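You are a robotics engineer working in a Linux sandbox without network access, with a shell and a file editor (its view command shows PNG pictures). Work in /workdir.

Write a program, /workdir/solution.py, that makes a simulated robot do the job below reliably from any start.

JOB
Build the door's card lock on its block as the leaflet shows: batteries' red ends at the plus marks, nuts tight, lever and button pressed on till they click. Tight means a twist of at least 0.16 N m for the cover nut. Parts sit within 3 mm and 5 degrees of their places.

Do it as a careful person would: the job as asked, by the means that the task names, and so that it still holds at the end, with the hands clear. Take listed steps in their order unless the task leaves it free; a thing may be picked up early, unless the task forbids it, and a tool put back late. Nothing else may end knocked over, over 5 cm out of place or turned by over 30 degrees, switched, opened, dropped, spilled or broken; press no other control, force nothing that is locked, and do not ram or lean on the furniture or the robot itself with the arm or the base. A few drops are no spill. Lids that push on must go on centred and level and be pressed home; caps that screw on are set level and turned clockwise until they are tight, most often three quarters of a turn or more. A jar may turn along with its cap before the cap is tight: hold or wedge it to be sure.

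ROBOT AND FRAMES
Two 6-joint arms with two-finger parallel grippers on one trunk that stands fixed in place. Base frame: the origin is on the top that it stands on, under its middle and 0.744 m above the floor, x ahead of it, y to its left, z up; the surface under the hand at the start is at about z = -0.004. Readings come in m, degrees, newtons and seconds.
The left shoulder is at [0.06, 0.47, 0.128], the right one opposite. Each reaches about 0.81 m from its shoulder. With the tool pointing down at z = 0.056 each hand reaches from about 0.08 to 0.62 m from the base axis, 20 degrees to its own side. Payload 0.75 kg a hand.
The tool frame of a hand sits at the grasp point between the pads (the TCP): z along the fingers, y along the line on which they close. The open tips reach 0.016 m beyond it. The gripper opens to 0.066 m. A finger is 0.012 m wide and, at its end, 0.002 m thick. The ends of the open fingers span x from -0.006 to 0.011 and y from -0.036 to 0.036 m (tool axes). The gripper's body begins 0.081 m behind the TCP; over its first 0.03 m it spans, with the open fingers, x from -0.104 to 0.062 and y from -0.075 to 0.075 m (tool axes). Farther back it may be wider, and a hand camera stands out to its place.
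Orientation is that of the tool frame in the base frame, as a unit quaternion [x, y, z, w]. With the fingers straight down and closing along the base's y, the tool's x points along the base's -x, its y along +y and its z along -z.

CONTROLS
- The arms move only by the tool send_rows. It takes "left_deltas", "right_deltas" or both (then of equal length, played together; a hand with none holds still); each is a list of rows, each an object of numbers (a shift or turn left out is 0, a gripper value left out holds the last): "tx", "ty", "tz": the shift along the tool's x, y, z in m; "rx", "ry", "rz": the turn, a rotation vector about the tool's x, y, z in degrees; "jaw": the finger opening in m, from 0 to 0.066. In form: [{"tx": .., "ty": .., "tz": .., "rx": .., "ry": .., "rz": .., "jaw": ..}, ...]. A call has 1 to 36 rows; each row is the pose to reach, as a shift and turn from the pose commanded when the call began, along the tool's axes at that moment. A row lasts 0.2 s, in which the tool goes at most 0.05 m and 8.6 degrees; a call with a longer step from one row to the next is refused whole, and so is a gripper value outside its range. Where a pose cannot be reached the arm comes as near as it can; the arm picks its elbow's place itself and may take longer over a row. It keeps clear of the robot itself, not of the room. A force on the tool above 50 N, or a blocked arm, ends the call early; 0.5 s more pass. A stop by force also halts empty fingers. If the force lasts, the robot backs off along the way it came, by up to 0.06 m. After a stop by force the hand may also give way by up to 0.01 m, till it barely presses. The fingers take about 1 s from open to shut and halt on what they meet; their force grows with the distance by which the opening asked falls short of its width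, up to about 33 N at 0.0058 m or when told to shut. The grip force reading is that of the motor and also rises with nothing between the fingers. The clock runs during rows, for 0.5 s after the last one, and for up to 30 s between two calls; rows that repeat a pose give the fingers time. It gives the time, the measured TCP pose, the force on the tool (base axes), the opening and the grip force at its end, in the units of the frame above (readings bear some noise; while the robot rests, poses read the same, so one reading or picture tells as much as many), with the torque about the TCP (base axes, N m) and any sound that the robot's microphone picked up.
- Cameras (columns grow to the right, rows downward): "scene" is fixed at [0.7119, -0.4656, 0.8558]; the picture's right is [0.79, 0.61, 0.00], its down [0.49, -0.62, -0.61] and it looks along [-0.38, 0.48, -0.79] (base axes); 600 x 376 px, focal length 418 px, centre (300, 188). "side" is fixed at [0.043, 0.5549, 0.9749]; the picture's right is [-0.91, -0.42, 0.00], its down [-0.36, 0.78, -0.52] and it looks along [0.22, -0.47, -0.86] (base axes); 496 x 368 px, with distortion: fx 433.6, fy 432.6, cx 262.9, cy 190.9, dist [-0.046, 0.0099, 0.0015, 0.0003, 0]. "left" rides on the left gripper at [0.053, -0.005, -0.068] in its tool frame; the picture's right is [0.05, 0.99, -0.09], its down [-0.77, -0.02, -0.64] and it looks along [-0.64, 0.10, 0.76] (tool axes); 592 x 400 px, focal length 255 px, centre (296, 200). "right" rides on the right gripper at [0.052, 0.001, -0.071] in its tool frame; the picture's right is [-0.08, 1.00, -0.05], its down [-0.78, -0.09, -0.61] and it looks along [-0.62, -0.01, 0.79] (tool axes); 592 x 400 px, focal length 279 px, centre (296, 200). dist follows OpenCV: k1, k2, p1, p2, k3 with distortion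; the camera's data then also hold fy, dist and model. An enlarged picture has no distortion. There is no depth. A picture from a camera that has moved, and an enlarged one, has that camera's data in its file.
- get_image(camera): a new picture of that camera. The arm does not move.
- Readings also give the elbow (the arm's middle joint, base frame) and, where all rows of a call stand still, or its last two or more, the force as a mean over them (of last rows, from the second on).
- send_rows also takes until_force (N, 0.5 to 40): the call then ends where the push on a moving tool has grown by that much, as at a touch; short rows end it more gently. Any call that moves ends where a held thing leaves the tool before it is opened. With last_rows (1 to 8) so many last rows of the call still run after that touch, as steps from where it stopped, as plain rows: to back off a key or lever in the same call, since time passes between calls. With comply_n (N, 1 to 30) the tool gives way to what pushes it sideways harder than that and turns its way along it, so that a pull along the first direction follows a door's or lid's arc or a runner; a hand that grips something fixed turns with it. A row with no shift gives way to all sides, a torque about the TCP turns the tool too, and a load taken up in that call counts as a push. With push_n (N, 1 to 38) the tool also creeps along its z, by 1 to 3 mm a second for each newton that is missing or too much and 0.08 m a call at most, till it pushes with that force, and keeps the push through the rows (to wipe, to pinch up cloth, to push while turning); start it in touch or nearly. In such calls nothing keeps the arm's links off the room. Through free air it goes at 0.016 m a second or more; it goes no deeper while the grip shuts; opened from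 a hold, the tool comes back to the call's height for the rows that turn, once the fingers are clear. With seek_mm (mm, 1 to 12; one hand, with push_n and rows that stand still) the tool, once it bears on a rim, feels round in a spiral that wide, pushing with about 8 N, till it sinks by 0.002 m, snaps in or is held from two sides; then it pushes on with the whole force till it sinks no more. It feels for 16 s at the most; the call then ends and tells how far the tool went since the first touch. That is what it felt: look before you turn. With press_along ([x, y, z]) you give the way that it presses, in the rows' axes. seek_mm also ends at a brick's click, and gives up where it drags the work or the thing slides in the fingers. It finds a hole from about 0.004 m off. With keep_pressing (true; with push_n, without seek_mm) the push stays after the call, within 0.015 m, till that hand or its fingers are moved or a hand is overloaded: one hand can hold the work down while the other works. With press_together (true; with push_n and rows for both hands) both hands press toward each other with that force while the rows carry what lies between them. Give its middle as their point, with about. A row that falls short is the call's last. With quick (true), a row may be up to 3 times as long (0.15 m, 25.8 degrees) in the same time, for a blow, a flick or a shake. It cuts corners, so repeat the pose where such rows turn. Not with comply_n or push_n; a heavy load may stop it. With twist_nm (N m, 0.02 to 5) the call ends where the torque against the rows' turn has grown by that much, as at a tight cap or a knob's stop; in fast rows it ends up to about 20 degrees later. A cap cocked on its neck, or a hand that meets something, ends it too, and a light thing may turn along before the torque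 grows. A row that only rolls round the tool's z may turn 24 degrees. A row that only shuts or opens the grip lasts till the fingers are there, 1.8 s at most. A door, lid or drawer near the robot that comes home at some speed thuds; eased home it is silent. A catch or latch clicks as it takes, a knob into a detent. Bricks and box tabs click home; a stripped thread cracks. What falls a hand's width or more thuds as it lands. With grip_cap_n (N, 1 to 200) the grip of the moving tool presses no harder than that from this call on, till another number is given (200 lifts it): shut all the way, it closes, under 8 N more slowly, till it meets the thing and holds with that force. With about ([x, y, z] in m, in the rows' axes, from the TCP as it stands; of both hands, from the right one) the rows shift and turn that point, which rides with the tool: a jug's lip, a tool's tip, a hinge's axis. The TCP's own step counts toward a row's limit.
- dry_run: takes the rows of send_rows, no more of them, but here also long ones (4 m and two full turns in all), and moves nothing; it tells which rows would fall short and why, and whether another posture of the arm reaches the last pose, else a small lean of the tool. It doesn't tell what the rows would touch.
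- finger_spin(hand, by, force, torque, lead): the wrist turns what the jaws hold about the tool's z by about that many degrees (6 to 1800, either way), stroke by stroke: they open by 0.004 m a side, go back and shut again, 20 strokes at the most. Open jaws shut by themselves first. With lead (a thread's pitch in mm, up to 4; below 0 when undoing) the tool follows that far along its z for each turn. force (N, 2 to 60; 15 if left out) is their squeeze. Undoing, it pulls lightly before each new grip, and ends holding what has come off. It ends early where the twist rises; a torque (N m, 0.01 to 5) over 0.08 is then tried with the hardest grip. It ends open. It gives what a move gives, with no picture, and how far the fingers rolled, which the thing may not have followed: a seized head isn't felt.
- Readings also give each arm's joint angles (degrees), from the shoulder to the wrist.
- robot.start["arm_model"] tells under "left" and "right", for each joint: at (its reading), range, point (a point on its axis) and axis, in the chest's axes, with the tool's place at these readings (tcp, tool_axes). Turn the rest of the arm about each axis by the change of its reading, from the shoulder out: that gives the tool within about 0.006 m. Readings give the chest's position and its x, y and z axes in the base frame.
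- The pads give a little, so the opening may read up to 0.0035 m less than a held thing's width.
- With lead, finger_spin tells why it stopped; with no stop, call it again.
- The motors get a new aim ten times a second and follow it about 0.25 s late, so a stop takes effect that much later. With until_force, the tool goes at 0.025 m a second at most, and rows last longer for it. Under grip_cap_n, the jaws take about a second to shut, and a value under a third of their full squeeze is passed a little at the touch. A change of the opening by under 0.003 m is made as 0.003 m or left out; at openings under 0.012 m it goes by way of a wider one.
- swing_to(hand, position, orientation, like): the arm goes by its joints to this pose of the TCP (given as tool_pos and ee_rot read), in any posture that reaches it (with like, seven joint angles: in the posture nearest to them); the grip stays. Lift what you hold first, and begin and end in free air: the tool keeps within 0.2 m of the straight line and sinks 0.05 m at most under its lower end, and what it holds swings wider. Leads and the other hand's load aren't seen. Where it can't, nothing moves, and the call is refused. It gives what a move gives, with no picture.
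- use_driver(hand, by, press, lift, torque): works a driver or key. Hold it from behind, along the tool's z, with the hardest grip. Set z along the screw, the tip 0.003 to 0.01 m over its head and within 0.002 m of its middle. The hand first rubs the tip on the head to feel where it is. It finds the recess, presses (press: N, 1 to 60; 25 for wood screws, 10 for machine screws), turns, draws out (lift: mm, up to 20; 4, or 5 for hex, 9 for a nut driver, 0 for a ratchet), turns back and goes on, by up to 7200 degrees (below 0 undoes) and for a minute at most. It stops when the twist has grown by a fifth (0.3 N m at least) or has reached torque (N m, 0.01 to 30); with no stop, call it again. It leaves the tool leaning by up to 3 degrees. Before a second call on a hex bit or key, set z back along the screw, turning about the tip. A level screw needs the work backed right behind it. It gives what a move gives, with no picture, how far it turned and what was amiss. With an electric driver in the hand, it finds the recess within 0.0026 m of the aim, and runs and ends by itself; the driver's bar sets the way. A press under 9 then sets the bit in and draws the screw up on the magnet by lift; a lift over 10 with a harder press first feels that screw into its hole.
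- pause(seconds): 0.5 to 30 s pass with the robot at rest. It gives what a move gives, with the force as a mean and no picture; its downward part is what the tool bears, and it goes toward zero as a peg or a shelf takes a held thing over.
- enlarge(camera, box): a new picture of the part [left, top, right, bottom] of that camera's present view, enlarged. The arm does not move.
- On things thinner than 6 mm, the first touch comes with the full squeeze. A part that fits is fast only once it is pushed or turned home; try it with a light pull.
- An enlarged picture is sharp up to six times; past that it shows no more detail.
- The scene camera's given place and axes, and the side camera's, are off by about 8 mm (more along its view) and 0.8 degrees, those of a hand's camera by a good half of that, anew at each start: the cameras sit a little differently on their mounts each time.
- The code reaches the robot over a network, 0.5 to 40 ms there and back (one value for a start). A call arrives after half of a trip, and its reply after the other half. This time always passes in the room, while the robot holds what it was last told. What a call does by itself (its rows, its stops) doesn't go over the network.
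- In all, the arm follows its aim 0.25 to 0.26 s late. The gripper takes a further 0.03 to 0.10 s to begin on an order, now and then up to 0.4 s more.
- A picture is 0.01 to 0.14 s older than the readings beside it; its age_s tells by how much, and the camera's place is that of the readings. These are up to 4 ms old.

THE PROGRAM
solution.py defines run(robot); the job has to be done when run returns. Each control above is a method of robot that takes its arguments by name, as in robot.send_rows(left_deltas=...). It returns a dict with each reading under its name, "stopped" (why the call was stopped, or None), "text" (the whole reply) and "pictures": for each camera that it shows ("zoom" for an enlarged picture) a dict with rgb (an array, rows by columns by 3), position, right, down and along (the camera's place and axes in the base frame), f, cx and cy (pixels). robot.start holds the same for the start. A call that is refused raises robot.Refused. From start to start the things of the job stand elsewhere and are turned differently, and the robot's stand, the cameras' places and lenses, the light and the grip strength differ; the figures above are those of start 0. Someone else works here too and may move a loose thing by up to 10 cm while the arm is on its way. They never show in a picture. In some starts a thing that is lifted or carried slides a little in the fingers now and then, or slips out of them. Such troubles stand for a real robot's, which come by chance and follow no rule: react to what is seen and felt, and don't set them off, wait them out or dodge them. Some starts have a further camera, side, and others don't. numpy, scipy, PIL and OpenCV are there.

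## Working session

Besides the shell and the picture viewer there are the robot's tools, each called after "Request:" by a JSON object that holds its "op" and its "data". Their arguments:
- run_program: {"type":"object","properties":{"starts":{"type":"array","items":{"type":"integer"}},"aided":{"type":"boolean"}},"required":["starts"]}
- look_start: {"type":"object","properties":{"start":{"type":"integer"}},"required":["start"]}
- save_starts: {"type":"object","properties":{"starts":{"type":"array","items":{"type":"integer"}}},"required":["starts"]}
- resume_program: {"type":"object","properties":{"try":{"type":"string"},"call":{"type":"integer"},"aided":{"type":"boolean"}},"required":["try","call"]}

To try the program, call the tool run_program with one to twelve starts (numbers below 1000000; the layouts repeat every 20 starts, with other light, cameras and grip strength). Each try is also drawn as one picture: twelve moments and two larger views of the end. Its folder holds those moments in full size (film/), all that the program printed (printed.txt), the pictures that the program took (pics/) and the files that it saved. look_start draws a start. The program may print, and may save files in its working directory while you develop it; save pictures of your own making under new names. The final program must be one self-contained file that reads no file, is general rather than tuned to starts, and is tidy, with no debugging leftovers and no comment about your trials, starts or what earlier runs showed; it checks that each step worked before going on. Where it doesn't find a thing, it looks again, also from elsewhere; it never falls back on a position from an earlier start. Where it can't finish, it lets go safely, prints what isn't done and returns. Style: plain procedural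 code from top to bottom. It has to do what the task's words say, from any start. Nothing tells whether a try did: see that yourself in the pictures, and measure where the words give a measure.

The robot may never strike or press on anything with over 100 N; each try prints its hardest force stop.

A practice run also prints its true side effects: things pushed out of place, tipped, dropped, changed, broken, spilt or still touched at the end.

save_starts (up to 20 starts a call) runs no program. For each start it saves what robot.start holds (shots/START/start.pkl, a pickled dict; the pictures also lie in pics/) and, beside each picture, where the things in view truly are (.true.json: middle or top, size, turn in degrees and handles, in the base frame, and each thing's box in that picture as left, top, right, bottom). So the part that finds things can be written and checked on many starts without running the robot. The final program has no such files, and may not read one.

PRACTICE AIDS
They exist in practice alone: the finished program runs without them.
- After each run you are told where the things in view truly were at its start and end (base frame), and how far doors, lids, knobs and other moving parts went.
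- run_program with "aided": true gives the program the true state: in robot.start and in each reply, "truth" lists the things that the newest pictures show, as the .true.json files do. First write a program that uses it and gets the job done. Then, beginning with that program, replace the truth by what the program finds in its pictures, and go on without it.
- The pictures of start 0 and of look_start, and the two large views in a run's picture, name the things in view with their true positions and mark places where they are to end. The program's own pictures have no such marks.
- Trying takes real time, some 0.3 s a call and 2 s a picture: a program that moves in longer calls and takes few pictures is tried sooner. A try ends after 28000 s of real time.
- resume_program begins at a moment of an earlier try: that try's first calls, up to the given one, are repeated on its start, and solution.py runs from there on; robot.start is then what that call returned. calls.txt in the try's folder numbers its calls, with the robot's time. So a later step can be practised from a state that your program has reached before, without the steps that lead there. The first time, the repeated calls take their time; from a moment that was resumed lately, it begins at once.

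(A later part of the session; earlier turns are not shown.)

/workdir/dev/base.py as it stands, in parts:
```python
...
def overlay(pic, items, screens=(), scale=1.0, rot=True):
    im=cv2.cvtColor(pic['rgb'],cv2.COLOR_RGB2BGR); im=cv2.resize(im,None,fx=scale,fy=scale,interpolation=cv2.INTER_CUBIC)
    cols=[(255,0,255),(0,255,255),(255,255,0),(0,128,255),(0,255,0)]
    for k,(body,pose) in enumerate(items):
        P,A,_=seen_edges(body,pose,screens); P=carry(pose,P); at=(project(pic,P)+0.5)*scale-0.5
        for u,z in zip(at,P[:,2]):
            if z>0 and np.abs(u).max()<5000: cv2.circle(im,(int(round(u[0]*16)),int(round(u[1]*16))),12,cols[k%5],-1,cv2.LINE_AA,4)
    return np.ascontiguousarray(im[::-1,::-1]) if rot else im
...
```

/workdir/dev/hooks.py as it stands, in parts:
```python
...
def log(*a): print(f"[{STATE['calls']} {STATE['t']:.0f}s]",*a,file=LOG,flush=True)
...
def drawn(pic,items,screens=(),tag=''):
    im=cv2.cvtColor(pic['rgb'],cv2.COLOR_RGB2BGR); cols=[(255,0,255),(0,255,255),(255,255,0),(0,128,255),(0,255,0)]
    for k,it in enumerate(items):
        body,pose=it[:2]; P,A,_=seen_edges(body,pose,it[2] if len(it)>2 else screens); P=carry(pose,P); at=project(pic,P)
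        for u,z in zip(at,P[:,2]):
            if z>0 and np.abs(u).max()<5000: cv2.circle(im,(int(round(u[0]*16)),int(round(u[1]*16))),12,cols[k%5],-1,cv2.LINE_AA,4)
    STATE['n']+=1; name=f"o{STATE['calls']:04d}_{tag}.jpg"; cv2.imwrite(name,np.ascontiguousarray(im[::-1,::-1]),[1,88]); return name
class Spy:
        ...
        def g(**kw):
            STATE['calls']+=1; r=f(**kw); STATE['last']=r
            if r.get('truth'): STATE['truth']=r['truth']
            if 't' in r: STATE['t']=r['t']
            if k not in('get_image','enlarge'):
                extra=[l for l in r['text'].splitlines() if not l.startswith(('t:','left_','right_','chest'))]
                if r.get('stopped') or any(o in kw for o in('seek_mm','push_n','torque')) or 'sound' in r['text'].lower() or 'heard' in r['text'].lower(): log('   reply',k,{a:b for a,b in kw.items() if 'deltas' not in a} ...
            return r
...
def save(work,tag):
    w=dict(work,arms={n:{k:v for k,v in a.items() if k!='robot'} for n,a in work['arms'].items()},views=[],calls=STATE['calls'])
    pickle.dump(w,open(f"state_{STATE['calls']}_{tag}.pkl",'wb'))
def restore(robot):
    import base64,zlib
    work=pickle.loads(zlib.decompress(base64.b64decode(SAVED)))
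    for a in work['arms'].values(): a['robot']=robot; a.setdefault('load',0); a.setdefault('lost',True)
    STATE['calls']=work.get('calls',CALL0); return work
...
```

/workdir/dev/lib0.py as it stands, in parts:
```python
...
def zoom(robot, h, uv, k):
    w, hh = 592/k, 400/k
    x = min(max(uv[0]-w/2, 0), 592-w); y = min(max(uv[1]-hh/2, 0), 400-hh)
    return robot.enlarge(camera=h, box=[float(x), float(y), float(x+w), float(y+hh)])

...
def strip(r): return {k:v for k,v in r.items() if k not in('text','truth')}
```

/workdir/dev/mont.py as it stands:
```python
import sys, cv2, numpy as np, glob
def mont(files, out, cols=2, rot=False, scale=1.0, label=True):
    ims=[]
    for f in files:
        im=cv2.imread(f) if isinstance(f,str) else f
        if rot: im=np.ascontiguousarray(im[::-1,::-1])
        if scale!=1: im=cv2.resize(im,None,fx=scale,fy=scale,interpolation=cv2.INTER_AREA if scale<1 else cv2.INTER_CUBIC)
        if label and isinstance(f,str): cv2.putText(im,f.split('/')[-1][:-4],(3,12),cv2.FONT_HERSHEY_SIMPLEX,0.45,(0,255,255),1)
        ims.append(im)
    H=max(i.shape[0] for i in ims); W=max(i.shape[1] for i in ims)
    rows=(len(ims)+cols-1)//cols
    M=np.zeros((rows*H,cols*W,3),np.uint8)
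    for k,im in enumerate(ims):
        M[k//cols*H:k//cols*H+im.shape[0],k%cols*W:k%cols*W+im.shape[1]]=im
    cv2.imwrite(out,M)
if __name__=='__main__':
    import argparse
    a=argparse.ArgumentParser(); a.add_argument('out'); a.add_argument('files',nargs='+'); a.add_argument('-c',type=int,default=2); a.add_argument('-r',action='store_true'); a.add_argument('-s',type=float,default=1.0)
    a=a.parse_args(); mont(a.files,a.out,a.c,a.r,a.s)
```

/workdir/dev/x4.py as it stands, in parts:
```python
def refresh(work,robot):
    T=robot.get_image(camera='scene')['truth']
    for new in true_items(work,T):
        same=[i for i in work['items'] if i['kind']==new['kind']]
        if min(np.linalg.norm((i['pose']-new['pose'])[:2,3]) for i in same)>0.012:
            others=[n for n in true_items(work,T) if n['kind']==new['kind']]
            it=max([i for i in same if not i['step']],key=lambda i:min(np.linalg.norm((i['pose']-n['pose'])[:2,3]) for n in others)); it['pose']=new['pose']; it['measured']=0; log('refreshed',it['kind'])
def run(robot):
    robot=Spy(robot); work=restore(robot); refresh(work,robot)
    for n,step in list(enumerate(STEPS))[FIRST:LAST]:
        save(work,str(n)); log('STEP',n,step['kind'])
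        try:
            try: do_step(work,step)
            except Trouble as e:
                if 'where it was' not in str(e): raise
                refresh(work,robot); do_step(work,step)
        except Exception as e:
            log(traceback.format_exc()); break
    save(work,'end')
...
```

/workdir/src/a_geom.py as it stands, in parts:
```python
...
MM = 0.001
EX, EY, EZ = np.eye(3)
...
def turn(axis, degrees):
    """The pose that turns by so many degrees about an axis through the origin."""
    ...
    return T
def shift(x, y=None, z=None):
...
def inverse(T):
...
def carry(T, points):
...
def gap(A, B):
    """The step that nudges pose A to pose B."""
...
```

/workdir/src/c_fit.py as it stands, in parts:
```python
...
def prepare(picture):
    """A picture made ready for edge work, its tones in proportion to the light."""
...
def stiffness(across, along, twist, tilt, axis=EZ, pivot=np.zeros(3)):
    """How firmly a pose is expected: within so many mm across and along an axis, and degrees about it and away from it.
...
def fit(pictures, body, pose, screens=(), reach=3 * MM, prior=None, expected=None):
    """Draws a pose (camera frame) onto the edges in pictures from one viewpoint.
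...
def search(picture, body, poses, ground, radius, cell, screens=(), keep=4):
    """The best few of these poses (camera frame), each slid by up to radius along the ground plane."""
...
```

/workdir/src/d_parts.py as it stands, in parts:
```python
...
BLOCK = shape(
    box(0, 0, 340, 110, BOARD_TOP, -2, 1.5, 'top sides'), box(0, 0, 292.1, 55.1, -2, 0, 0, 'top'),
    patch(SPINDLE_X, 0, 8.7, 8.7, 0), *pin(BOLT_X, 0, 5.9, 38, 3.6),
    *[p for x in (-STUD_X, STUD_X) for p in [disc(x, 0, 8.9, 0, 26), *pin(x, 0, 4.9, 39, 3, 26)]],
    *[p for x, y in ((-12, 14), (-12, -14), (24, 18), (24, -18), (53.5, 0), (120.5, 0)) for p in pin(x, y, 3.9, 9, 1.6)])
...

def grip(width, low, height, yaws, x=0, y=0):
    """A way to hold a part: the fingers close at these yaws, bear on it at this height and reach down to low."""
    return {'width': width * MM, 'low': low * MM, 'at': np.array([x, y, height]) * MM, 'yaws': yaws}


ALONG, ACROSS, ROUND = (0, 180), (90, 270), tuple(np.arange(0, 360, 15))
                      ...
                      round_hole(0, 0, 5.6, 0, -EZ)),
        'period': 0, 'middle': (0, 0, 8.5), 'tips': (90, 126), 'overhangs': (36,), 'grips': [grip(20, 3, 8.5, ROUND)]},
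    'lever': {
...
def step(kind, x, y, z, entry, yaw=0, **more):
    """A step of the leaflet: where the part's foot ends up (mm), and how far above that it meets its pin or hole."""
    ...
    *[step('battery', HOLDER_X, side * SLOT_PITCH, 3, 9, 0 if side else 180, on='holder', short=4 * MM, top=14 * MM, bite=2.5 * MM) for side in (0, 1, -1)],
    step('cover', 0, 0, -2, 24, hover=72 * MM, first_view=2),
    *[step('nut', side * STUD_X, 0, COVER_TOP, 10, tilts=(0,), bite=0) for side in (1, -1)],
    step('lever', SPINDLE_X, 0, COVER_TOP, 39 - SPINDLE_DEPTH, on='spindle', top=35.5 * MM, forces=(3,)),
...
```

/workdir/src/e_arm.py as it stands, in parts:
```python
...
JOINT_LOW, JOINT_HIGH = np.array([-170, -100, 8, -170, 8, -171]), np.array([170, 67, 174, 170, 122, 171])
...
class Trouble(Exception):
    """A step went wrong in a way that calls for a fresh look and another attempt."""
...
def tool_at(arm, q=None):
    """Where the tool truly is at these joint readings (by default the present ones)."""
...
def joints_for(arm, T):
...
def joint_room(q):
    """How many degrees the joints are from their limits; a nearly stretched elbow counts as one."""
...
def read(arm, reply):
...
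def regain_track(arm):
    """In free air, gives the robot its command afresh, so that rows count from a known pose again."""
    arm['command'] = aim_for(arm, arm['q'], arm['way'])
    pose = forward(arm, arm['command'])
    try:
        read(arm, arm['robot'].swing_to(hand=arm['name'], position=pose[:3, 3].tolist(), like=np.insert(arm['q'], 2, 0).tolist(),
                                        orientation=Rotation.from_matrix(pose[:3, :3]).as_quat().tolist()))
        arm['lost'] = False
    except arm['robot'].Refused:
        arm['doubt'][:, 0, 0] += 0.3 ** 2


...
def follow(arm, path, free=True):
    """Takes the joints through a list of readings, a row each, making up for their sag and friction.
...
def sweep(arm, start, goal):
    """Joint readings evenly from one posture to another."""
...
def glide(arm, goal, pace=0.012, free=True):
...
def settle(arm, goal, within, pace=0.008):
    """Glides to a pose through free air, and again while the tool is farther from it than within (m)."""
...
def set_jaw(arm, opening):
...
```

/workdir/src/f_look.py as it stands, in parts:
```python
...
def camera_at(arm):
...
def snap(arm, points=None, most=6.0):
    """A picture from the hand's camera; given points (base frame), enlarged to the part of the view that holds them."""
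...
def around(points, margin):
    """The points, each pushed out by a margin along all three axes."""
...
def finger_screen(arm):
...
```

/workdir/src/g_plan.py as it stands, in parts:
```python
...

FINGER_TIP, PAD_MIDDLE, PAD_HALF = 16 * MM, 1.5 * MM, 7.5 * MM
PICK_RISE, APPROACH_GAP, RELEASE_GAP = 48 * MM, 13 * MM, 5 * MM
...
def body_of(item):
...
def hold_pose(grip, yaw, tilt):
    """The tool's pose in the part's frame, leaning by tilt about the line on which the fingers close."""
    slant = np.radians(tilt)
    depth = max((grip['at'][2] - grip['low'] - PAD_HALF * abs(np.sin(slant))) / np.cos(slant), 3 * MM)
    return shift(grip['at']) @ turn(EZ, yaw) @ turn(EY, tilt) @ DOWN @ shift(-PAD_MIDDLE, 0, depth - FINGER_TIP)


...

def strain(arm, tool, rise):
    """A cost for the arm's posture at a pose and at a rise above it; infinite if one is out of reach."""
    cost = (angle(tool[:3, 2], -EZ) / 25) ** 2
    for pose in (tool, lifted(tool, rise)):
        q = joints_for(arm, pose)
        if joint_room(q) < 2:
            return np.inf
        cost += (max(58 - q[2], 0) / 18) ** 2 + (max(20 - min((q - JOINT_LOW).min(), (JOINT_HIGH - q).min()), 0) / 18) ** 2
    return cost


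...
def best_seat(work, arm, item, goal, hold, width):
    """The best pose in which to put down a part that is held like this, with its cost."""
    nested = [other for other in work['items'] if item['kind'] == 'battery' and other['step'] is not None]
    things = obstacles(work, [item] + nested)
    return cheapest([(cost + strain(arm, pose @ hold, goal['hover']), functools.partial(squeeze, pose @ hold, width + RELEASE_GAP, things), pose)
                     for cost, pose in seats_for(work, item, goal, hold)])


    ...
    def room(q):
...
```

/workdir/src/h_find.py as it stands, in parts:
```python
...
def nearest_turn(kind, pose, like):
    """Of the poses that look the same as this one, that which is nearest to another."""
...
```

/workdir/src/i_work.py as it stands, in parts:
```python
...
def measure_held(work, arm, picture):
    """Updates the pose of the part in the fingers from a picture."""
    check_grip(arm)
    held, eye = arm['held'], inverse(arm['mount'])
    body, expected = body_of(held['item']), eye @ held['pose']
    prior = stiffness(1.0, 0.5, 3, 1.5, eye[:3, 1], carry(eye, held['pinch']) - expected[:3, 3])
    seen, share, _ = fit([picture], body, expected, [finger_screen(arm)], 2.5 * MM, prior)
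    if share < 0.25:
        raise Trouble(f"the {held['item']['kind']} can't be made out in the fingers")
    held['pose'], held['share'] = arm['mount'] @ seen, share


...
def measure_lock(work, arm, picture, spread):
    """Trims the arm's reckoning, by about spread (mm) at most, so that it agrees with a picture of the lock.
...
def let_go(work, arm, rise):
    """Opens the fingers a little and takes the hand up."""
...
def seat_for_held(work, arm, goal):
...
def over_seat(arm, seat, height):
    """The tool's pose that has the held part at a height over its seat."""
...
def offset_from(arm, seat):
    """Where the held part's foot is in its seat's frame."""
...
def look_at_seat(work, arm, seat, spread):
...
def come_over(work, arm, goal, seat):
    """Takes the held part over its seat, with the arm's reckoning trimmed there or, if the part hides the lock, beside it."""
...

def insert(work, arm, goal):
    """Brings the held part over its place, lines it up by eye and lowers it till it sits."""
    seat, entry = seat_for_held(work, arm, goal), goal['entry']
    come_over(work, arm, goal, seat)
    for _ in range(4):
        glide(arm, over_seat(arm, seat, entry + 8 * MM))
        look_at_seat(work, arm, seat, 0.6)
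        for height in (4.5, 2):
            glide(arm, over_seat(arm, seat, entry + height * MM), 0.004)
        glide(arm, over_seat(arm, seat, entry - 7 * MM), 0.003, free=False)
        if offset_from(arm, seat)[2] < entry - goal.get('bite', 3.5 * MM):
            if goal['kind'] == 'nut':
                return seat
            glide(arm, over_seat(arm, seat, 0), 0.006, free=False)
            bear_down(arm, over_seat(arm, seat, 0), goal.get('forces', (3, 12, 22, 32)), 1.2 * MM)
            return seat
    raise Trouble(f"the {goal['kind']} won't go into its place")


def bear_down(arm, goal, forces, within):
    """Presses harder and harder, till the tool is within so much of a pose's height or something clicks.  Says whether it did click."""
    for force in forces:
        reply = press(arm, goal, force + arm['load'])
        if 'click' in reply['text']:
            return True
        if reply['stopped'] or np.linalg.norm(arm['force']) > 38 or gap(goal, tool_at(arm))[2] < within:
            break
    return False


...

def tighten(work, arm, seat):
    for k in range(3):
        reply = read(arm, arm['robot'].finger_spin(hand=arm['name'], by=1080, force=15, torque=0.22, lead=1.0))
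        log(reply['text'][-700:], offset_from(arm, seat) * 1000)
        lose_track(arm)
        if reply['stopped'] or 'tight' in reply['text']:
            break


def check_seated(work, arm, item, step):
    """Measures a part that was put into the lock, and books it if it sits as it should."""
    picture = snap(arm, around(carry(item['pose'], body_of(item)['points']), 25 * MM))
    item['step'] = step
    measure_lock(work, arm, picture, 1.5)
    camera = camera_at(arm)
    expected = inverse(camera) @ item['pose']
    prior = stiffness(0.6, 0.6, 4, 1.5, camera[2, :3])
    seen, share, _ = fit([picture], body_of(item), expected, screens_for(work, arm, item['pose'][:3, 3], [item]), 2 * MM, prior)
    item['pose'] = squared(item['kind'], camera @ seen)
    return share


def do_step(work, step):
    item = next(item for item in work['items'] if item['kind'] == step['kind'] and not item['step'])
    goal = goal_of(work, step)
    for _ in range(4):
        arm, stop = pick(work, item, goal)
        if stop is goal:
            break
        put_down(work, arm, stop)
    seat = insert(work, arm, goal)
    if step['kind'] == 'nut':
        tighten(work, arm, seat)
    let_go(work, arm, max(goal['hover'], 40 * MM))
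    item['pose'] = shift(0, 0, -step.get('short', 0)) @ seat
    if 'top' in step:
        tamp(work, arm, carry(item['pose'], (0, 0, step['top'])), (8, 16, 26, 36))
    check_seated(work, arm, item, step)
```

```bash
cd /workdir && tail -12 runs/021_start2/calls.txt | cut -c1-400; python3 dev/mont.py v/a.png runs/021_start2/o0347_h_cover.jpg runs/021_start2/o0350_h_cover.jpg runs/021_start2/o0362_c.jpg runs/021_start2/o0374_h_nut.jpg runs/021_start2/o0376_h_nut.jpg runs/021_start2/o0386_c.jpg -c 2 -s 1.0; ls runs/021_start2/film
```

```text
375 674.6 s send_rows
376 674.6 s enlarge
377 676.3 s send_rows
378 677.7 s send_rows
379 680.0 s send_rows
380 741.0 s finger_spin
381 767.7 s finger_spin
382 768.4 s send_rows
383 769.5 s send_rows
384 771.5 s send_rows
385 773.4 s send_rows
386 773.4 s enlarge
00_408s.png
01_430s.png
02_453s.png
03_478s.png
04_504s.png
05_532s.png
06_591s.png
07_595s.png
08_629s.png
09_663s.png
10_741s.png
11_773s.png
```

View /workdir/v/a.png

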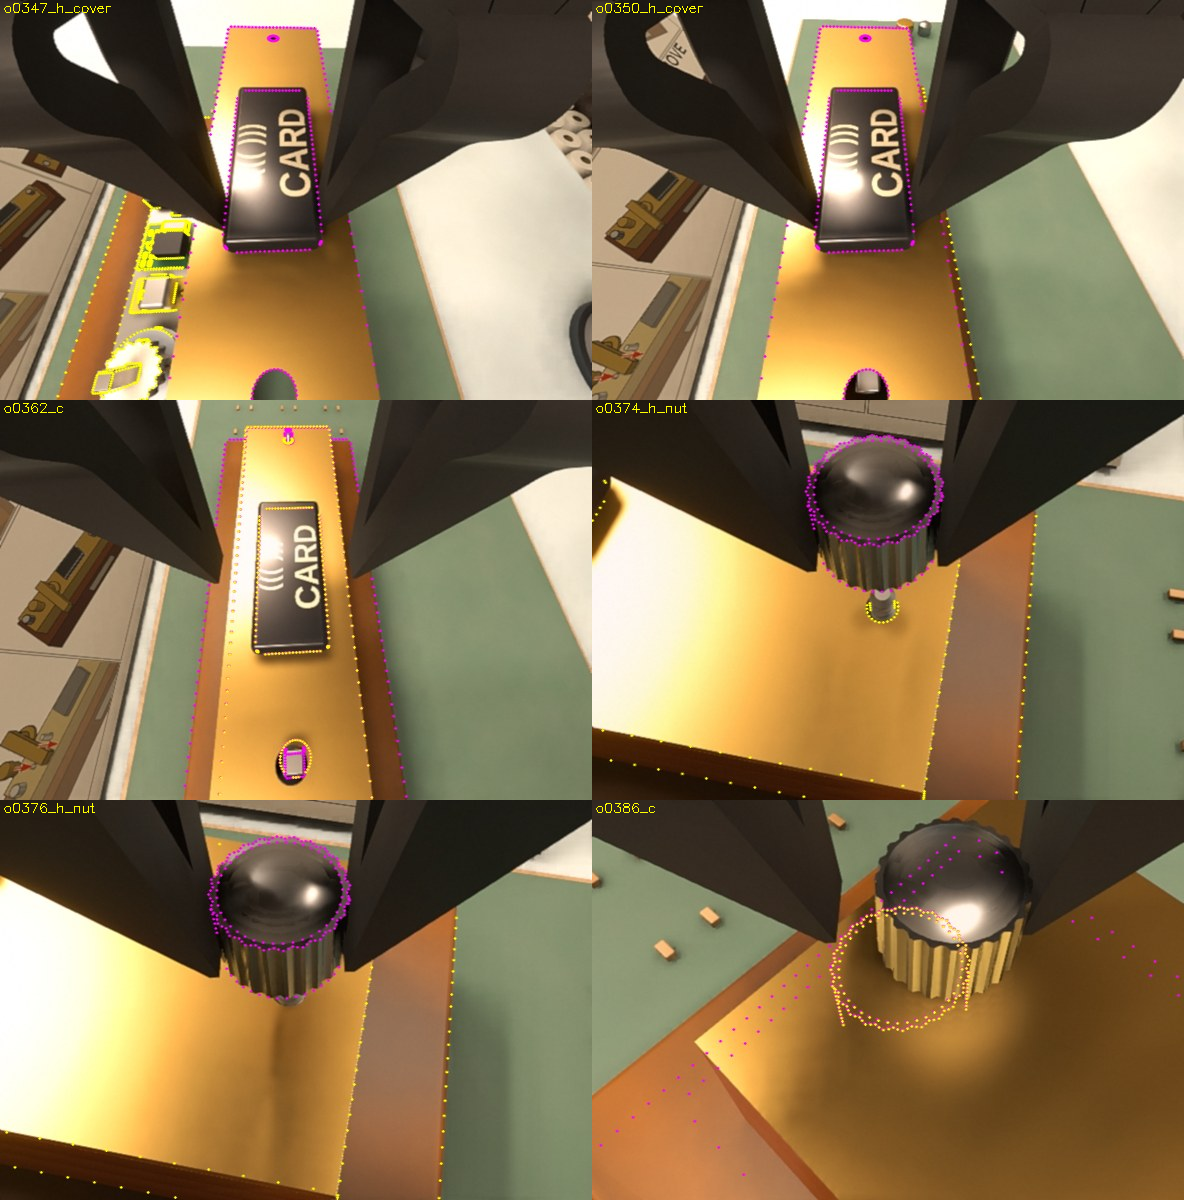

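```bash
cd /workdir && cat dev/base.py; ls runs/021_start2/pics | head -40; python3 -c "
import json,glob
f=sorted(glob.glob('runs/021_start2/pics/*zoom.json'))
print(f[:3]); print(open(f[0]).read()[:900])"
```

```text
import sys, pickle, json, glob, time
sys.path.insert(0,'/workdir/dev')
for _f in sorted(glob.glob('/workdir/src/[a-y]_*.py')): exec(compile(open(_f).read(),_f,'exec'))
from mont import mont
np.set_printoptions(precision=2,suppress=True,linewidth=200)
def campose(p): 
    R=np.stack([p['right'],p['down'],p['along']],1); u,_,v=np.linalg.svd(R); return frame(u@v,p['position'])
def overlay(pic, items, screens=(), scale=1.0, rot=True):
    im=cv2.cvtColor(pic['rgb'],cv2.COLOR_RGB2BGR); im=cv2.resize(im,None,fx=scale,fy=scale,interpolation=cv2.INTER_CUBIC)
    cols=[(255,0,255),(0,255,255),(255,255,0),(0,128,255),(0,255,0)]
    for k,(body,pose) in enumerate(items):
        P,A,_=seen_edges(body,pose,screens); P=carry(pose,P); at=(project(pic,P)+0.5)*scale-0.5
        for u,z in zip(at,P[:,2]):
            if z>0 and np.abs(u).max()<5000: cv2.circle(im,(int(round(u[0]*16)),int(round(u[1]*16))),12,cols[k%5],-1,cv2.LINE_AA,4)
    return np.ascontiguousarray(im[::-1,::-1]) if rot else im
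def rectify(pic,pose,x0,x1,y0,y1,z,res):
    xs=np.arange(x0,x1,res); ys=np.arange(y1,y0,-res); X,Y=np.meshgrid(xs,ys)
    P=carry(pose,np.stack([X,Y,0*X+z],-1)*MM); 
    u=project(pic,P).astype(np.float32)
    return cv2.remap(cv2.cvtColor(pic['rgb'],cv2.COLOR_RGB2BGR),u[...,0],u[...,1],cv2.INTER_CUBIC)
def grid(im,x0,x1,y0,y1,res,step):
    im=im.copy()
    for x in np.arange(np.ceil(x0/step)*step,x1,step):
        u=int(round((x-x0)/res)); im[:,u:u+1]=(im[:,u:u+1]*0.6+np.array([255,0,0])*0.4).astype(np.uint8); cv2.putText(im,f'{x:g}',(u+1,10),0,0.33,(0,0,255),1)
    for y in np.arange(np.ceil(y0/step)*step,y1,step):
        v=int(round((y1-y)/res)); im[v:v+1]=(im[v:v+1]*0.6+np.array([255,0,0])*0.4).astype(np.uint8); cv2.putText(im,f'{y:g}',(0,v-1),0,0.33,(0,0,255),1)
    return im
def calibrate(make, P, free, views, rounds=(1.0,0.6,0.35,0.25,0.2), verbose=True):
    """views: list of [pictures, pose, screens]"""
    P=dict(P)
    for width in rounds:
        width*=MM
        body=make(P); H=np.eye(len(free))/2.0**2; g=np.zeros(len(free)); sc=[]
        alts=[]
        for k in free:
            Q=dict(P); Q[k]+=0.01; b=make(Q)
            if len(b['edges'])!=len(body['edges']): Q[k]-=0.02; alts.append((make(Q),-0.01))
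            else: alts.append((b,0.01))
        for v in views:
            pr,ex=(v[3]['prior'],v[3]['expected']) if isinstance(v[3],dict) and 'prior' in v[3] else (stiffness(20,20,20,20),v[1])
            v[1],s,_=fit(v[0],body,v[1],v[2],reach=3*width,prior=pr,expected=ex); sc.append(s)
            m=match_edges(v[0],body,v[1],v[2],2.5*width)
            if m is None or s<0.2: continue
            d,w,J=misfit(m,v[1],width); eye=inverse(v[1])[:3,3]; p0=outline(body,eye)[0][m[5]]
            A=np.stack([(((outline(b,eye)[0][m[5]]-p0)@v[1][:3,:3].T)*J[:,:3]).sum(1)/e for b,e in alts],1)
            W=w/(2*m[4])**2
            JJ=(J.T*W)@J+pr; JA=(J.T*W)@A
            H+=(A.T*W)@A-JA.T@np.linalg.solve(JJ,JA); g+=(A.T*W)@d-JA.T@np.linalg.solve(JJ,(J.T*W)@d-pr@gap(v[1],ex))
        st=-np.linalg.solve(H,g)
        for k,x in zip(free,st): P[k]+=float(x)
    if verbose:
        sd=np.sqrt(np.diag(np.linalg.inv(H)))
        print('share',np.round(np.percentile(sc,[0,25,50,100]),2),len(sc),' '.join(f'{k}={P[k]:.2f}({s:.2f})' for k,s in zip(free,sd)))
    return P
def old_finger_screen(cam_in_tool, opening=0.066):
    pcs=[]
    for s in (1,-1):
        o=opening/2
        N=np.array([[0,-s,0,-o+0.006],[0,0,1,0.021],[0,0,-1,0.09],[1,0,0.17,0.014],[-1,0,0.17,0.014],[0,s,0.75,o+0.022]])
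        pcs.append({'edges':np.zeros((0,13)),'planes':N,'slack':0})
    return [(shape(*pcs),inverse(cam_in_tool),0)]
def toolpose(r,h): return frame(Rotation.from_quat(r[h+'_ee_rot']).as_matrix(),r[h+'_tool_pos'])
378_zoom.json
378_zoom.png
379_scene.json
379_scene.png
382_zoom.json
382_zoom.png
384_zoom.json
384_zoom.png
389_zoom.json
389_zoom.png
392_zoom.json
392_zoom.png
396_zoom.json
396_zoom.png
408_zoom.json
408_zoom.png
411_zoom.json
411_zoom.png
413_zoom.json
413_zoom.png
419_zoom.json
419_zoom.png
421_zoom.json
421_zoom.png
423_zoom.json
423_zoom.png
434_zoom.json
434_zoom.png
['runs/021_start2/pics/378_zoom.json', 'runs/021_start2/pics/382_zoom.json', 'runs/021_start2/pics/384_zoom.json']
{"position": [0.3824, -0.057, 0.1551], "right": [0.9953, -0.0684, 0.0693], "down": [-0.0915, -0.4147, 0.9054], "along": [-0.0331, -0.9074, -0.419], "f": 543.7, "cx": 261.0, "cy": 476.7, "age_s": 0.075}
```

```bash
cd /workdir && cat >> dev/base.py <<'EOF'
from PIL import Image
def load_pic(path):
    j=json.load(open(path.replace('.png','.json'))); j['rgb']=np.array(Image.open(path).convert('RGB')); return prepare(j)
def mmdeg(g): return np.r_[g[:3]*1000,np.degrees(g[3:])]
def load_state(path): return pickle.load(open(path,'rb'))
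EOF
cat > dev/t2.py <<'EOF'
exec(open('/workdir/dev/base.py').read())
work=load_state('/workdir/runs/021_start2/state_362_11.pkl'); arm=work['arms']['right']
pic=load_pic('/workdir/runs/021_start2/pics/408_zoom.png'); cam=camera_at(arm)
cover=[i for i in work['items'] if i['kind']=='cover'][0]
for tilt in (0,1,2,3):
    p=work['block']@shift(.136,0,.026)@turn(EY,tilt)@shift(-.136,0,-.028)
    seen,sh,_=fit([pic],body_of(cover),inverse(cam)@p,[finger_screen(arm)],3*MM,stiffness(3,3,2,2))
    b,sb,_=fit([pic],BLOCK,inverse(cam)@work['block'],[finger_screen(arm),(body_of(cover),seen,1*MM)],3*MM,stiffness(1,1,.3,.3))
    rel=inverse(b)@seen
    print(sh,sb,mmdeg(gap(np.eye(4),rel)),carry(rel,[[-.136,0,.028],[-.102,0,.028],[.136,0,.028]]).ravel()*1000)
cv2.imwrite('/workdir/v/a.png',overlay(pic,[(body_of(cover),seen),(BLOCK,b)],[finger_screen(arm)],2))
EOF
python3 dev/t2.py; python3 -c "
from PIL import Image
a=Image.open('/workdir/runs/021_start2/film/09_663s.png'); print(a.size)
a.crop((180,170,420,300)).resize((1200,650),Image.BICUBIC).save('/workdir/v/b.png')"
```

```text
0.41923088918207985 0.6257767706813007 [-0.07 -0.04 -0.64 -0.42 -0.04  0.14] [-136.09   -0.15   27.26 -102.09   -0.07   27.29  135.91    0.49   27.46]
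0.7393073264998185 0.6342023212505986 [-2.1   1.34  5.52  0.2   1.95 -0.29] [-137.07    1.93   38.13 -103.09    1.76   36.98  134.77    0.55   28.87]
0.7502979390715037 0.6342023212505986 [-2.14  1.35  5.74  0.22  2.04 -0.29] [-137.05    1.93   38.57 -103.07    1.76   37.35  134.77    0.55   28.87]
0.6152690245851005 0.6259026864751293 [-0.12  1.35  6.44  0.23  3.1  -0.27] [-134.4     1.87   41.76 -100.45    1.71   39.92  137.19    0.6    27.03]
(640, 400)
```

View /workdir/v/b.png

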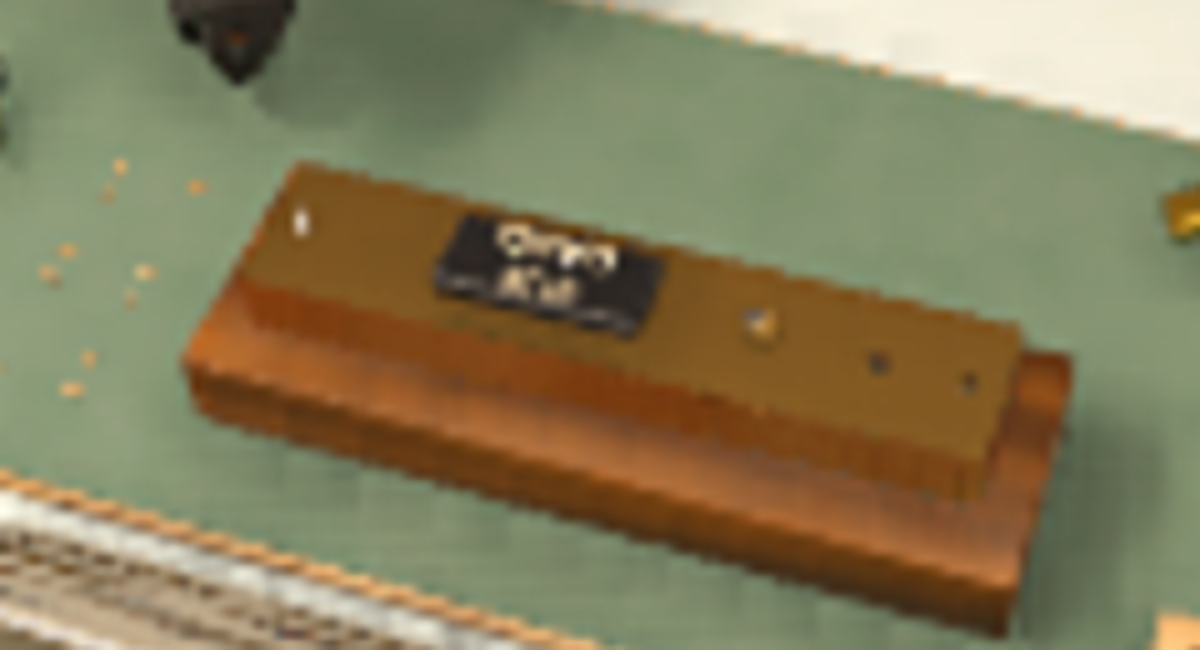

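```bash
cd /workdir && sed -n 332,338p runs/021_start2/calls.txt; python3 -c "
import pickle,numpy as np
np.set_printoptions(precision=2,suppress=True)
for f in ('runs/020_start2/state_333_10.pkl','runs/021_start2/state_362_11.pkl'):
    w=pickle.load(open(f,'rb')); a=w['arms']['right']; print(a['lag'].T,a['q'],a['command'],a.get('lost'))
F=pickle.load(open('runs/021_start2/forces.pkl','rb'))
for n,q,c,f,t,w in F: print(round(c[5]-q[5],2),w[5],t)
"
```

```text
332 595.0 s send_rows
333 595.0 s enlarge
334 595.0 s get_image
335 595.9 s swing_to
336 603.4 s send_rows
337 603.4 s enlarge
338 605.2 s send_rows
[[ 0.34 -1.46 -0.88  0.31 -0.96  1.26]
 [-0.02  0.14  0.13 -0.05  0.03  0.03]] [ 53.62  37.2   59.54 -19.6  103.36 143.8 ] [ 53.18  37.73  59.49 -20.01 104.59 142.35] None
[[-0.02 -0.09 -0.05 -0.03  0.08 -0.07]
 [ 0.08 -0.07 -0.1  -0.04 -0.2  -0.05]] [ 47.21  31.95  54.61   8.    86.65 137.83] [ 47.06  31.48  53.92   7.93  86.54 137.97] False
-0.26 -1.0 [-0.2   0.08 -0.04]
0.19 1.0 [-0.25  0.06  0.02]
0.54 1.0 [-0.24  0.1   0.02]
0.24 1.0 [ 0.21 -0.12  0.02]
0.02 -1.0 [ 0.19 -0.14  0.  ]
0.22 1.0 [-0.23  0.12  0.03]
0.05 -1.0 [ 0.16 -0.2  -0.05]
-0.14 -1.0 [-0.16  0.15  0.02]
0.13 -1.0 [-0.2   0.08  0.06]
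-0.14 -1.0 [-0.16  0.25  0.05]
-0.27 -1.0 [-0.12  0.17  0.02]
-0.53 -1.0 [-0.41  0.15 -0.07]
-0.4 -1.0 [ 0.08 -0.05 -0.04]
-0.44 -1.0 [-0.13  0.23 -0.02]
-0.31 -1.0 [-0.29  0.36  0.07]
0.07 0.0 [ 0.29 -0.26 -0.08]
0.32 1.0 [ 0.18 -0.15 -0.02]
0.14 1.0 [ 0.2  -0.14  0.  ]
-0.03 -1.0 [-0.16  0.17  0.04]
0.03 1.0 [-0.13  0.18  0.  ]
-0.14 1.0 [-0.12  0.22 -0.02]
-0.04 1.0 [ 0.13 -0.23  0.02]
-0.14 1.0 [ 0.13 -0.21 -0.03]
0.06 1.0 [-0.08  0.22 -0.02]
0.21 1.0 [-0.22  0.16 -0.03]
0.3 1.0 [-0.16  0.14  0.04]
0.2 1.0 [ 0.1  -0.21  0.02]
0.12 1.0 [-0.14  0.27  0.02]
-0.05 0.0 [-0.04 -0.22 -0.02]
-0.02 0.0 [-0.01 -0.28  0.03]
-0.05 0.0 [-0.03 -0.33  0.  ]
```

```bash
cd /workdir && python3 - <<'EOF'
import re
def sub(f,a,b,n=1):
    s=open(f).read(); assert s.count(a)>=1,(f,a); open(f,'w').write(s.replace(a,b) if n==0 else s.replace(a,b,n))
sub('src/d_parts.py','''def grip(width, low, height, yaws, x=0, y=0):
    """A way to hold a part: the fingers close at these yaws, bear on it at this height and reach down to low."""
    return {'width': width * MM, 'low': low * MM, 'at': np.array([x, y, height]) * MM, 'yaws': yaws}''',
'''def grip(width, low, height, yaws, x=0, y=0, pad=1.5):
    """A way to hold a part: the fingers close at these yaws, bear on it at this height and reach down to low.

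    pad is the tool's x at which they bear."""
    return {'width': width * MM, 'low': low * MM, 'at': np.array([x, y, height]) * MM, 'yaws': yaws, 'pad': pad * MM}''')
sub('src/d_parts.py',"grip(20, 3, 8.5, ROUND)","grip(20, 3, 8.5, ROUND, pad=0)")
sub('src/d_parts.py',"step('cover', 0, 0, -2, 24, hover=72 * MM, first_view=2)","step('cover', 0, 0, -2, 24, hover=72 * MM, first_view=2, then=13 * MM)")
sub('src/d_parts.py',"tilts=(0,), bite=0)","tilts=(0,), bite=2.5 * MM, roll=140)")
sub('src/g_plan.py',"FINGER_TIP, PAD_MIDDLE, PAD_HALF = 16 * MM, 1.5 * MM, 7.5 * MM","FINGER_TIP, PAD_HALF = 16 * MM, 7.5 * MM")
sub('src/g_plan.py',"shift(-PAD_MIDDLE, 0,","shift(-grip['pad'], 0,")
sub('src/g_plan.py','''def strain(arm, tool, rise):
    """A cost for the arm's posture at a pose and at a rise above it; infinite if one is out of reach."""''','''def strain(arm, tool, rise, roll=0):
    """A cost for the arm's posture at a pose and at a rise above it; infinite if one is out of reach or leaves no room to roll."""''')
sub('src/g_plan.py',"if joint_room(q) < 2:","if min(joint_room(q), JOINT_HIGH[5] - q[5] - roll) < 2:")
sub('src/g_plan.py',"strain(arm, pose @ hold, goal['hover'])","strain(arm, pose @ hold, goal['hover'], goal.get('roll', 0))")
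sub('src/e_arm.py','''    """In free air, gives the robot its command afresh, so that rows count from a known pose again."""
''','''    """In free air, gives the robot its command afresh, so that rows count from a known pose again."""
    arm['way'] = np.zeros(6)
''')
s=open('src/i_work.py').read()
a=s.index('def insert('); b=s.index('def bear_down')
s=s[:a]+'''def enter(work, arm, seat, entry, above, bite):
    """Lines the held part up by eye from above the height at which it meets a pin or hole, and lowers it past that height."""
    for _ in range(4):
        glide(arm, over_seat(arm, seat, entry + above))
        look_at_seat(work, arm, seat, 0.6)
        for height in (0.6 * above, 0.3 * above):
            glide(arm, over_seat(arm, seat, entry + height), 0.004)
        glide(arm, over_seat(arm, seat, entry - bite - 3.5 * MM), 0.003, free=False)
        if offset_from(arm, seat)[2] < entry - bite:
            return
    raise Trouble(f"the {arm['held']['item']['kind']} won't go into its place")


def insert(work, arm, goal):
    """Brings the held part over its place and lowers it till it sits."""
    seat = seat_for_held(work, arm, goal)
    come_over(work, arm, goal, seat)
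    enter(work, arm, seat, goal['entry'], 8 * MM, goal.get('bite', 3.5 * MM))
    if 'then' in goal:
        enter(work, arm, seat, goal['then'], 4 * MM, 9 * MM)
    if goal['kind'] != 'nut':
        glide(arm, over_seat(arm, seat, 0), 0.006, free=False)
        bear_down(arm, over_seat(arm, seat, 0), goal.get('forces', (3, 12, 22, 32)), 1.2 * MM)
    return seat


'''+s[b:]
a=s.index('def tighten('); b=s.index('def check_seated')
s=s[:a]+'''def tighten(work, arm, seat):
    held = arm['held']
    item, hold = held['item'], inverse(held['pose'])
    item['pose'], arm['held'] = tool_at(arm) @ held['pose'], None
    seat = nearest_turn('nut', seat, item['pose'])
    height = (inverse(seat) @ item['pose'])[2, 3]
    for k in range(8):
        reply = read(arm, arm['robot'].finger_spin(hand=arm['name'], by=1800, force=15, torque=0.22, lead=0.8))
        log(mmdeg(gap(seat @ hold, tool_at(arm))), arm['opening'], reply[arm['name'] + '_wrist_torque'])
        arm['jaw'] = 40 * MM
        if arm['opening'] < 30 * MM:
            set_jaw(arm, 40 * MM)
        regain_track(arm)
        follow(arm, sweep(arm, arm['q'], joints_for(arm, seat @ shift(0, 0, height + 10 * MM) @ hold)))
        picture = snap(arm, around(seat[:3, 3], 30 * MM))
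        measure_lock(work, arm, picture, 1.0)
        camera = camera_at(arm)
        seen, share, _ = fit([picture], body_of(item), inverse(camera) @ seat @ shift(0, 0, height), [finger_screen(arm)], 3 * MM, stiffness(0.4, 3, 10, 1, camera[2, :3]))
        log('nut', share, mmdeg(gap(seat, camera @ seen))); drawn(picture, [(body_of(item), seen)], tag='n')
        height = (inverse(seat) @ camera @ seen)[2, 3]
        if reply['stopped']:
            break
        settle(arm, seat @ shift(0, 0, height) @ hold, 0.8 * MM, 0.004)
    glide(arm, seat @ shift(0, 0, 40 * MM) @ hold)


'''+s[b:]
s=s.replace('''        tighten(work, arm, seat)
    let_go(work, arm, max(goal['hover'], 40 * MM))''','''        tighten(work, arm, seat)
    else:
        let_go(work, arm, max(goal['hover'], 40 * MM))''')
s=s.replace("(8, 16, 26, 36))","0.5 * MM if step['kind'] == 'battery' else -np.inf)")
s=s.replace("[finger_screen(arm)], 2.5 * MM, prior)\n    if share < 0.25","[finger_screen(arm)], 2.2 * MM + 0.02 * body['radius'], prior)\n    if share < 0.25")
open('src/i_work.py','w').write(s)
EOF
cat > dev/ed.py <<'EOF'
def sub(f,a,b,n=1):
    f='/workdir/src/'+f if '/' not in f else f
    s=open(f).read(); assert s.count(a)>=1,(f,a); open(f,'w').write(s.replace(a,b) if n==0 else s.replace(a,b,n))
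def put(f,name,new):
    """replace the top-level def name by new text"""
    import re
    f='/workdir/src/'+f; s=open(f).read(); a=s.index('\ndef '+name+'(')+1
    m=re.search(r'\n\n\n(?=\S)',s[a:]); b=a+m.start() if m else len(s.rstrip('\n'))
    new=new.strip('\n')
    open(f,'w').write(s[:a]+new+s[b:] if new else s[:a-3]+s[b:])
EOF
sed -i "s/a.setdefault('lost',True)/a.setdefault('lost',True); a['lag']*=np.abs(a['lag']).max()<0.6/" dev/hooks.py
python3 dev/build.py dev/hooks.py dev/aid.py dev/x4.py runs/020_start2/state_333_10.pkl FIRST=10 LAST=15
```

```text
1573 lines
```

Request:
{"op": "resume_program", "data": {"try": "020_start2", "call": 333, "aided": true}}

```text
start 2: the program ran to its end; ended at 1011 s after 78 calls; force stops 0; side effects: none; picture: runs/022_start2/film.png
truly, at the start (base frame, m): square spindle middle [0.431, 0.189, 0.038], turned -87.0 degrees; spring cassette middle [0.281, 0.296, 0.01], turned -85.0 degrees; clutch wheel middle [0.314, 0.163, 0.01], turned 20.0 degrees; bolt bush middle [0.364, 0.32, 0.01], turned -162.0 degrees; lock motor middle [0.291, 0.226, 0.014], turned -49.0 degrees; reader circuit middle [0.475, 0.291, 0.012], turned -127.0 degrees; battery holder middle [0.458, -0.395, 0.011], turned -132.0 degrees; lock battery middle [0.224, -0.371, 0.011], turned -169.0 degrees; lock battery middle [0.37, -0.332, 0.011], turned 3.0 degrees; lock battery middle [0.259, -0.241, 0.011], turned 20.0 degrees; lock cover middle [0.255, -0.065, 0.025], turned 94.0 degrees; cover nut middle [0.288, -0.302, 0.012], turned 133.0 degrees; cover nut middle [0.342, -0.408, 0.012], turned -128.0 degrees; bolt button middle [0.373, -0.39, 0.015], turned 91.0 degrees; lock lever middle [0.19, 0.175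, 0.016], turned 31.0 degrees; lock block middle [0.4, -0.054, 0.046], turned -86.0 degrees
truly, at the end (base frame, m): square spindle middle [0.404, 0.007, 0.064], turned -81.0 degrees; spring cassette middle [0.404, 0.007, 0.056], turned -171.0 degrees; clutch wheel middle [0.404, 0.007, 0.068], turned 97.0 degrees; bolt bush middle [0.396, 0.053, 0.056], turned -164.0 degrees; lock motor middle [0.41, -0.036, 0.06], turned 99.0 degrees; reader circuit middle [0.415, -0.071, 0.058], turned -81.0 degrees; lock cover middle [0.411, -0.048, 0.069], turned -81.0 degrees; cover nut middle [0.432, -0.182, 0.09], turned -105.0 degrees; cover nut middle [0.343, -0.407, 0.012], turned -128.0 degrees; bolt button middle [0.374, -0.39, 0.015], turned 91.0 degrees; lock lever middle [0.191, 0.175, 0.016], turned 31.0 degrees; door lock work board middle [0.341, -0.058, 0.009], turned -86.0 degrees; lock block middle [0.411, -0.047, 0.046], turned -81.0 degrees; card lock leaflet middle [0.614, -0.037, 0.125], turned -86.0 degrees
```

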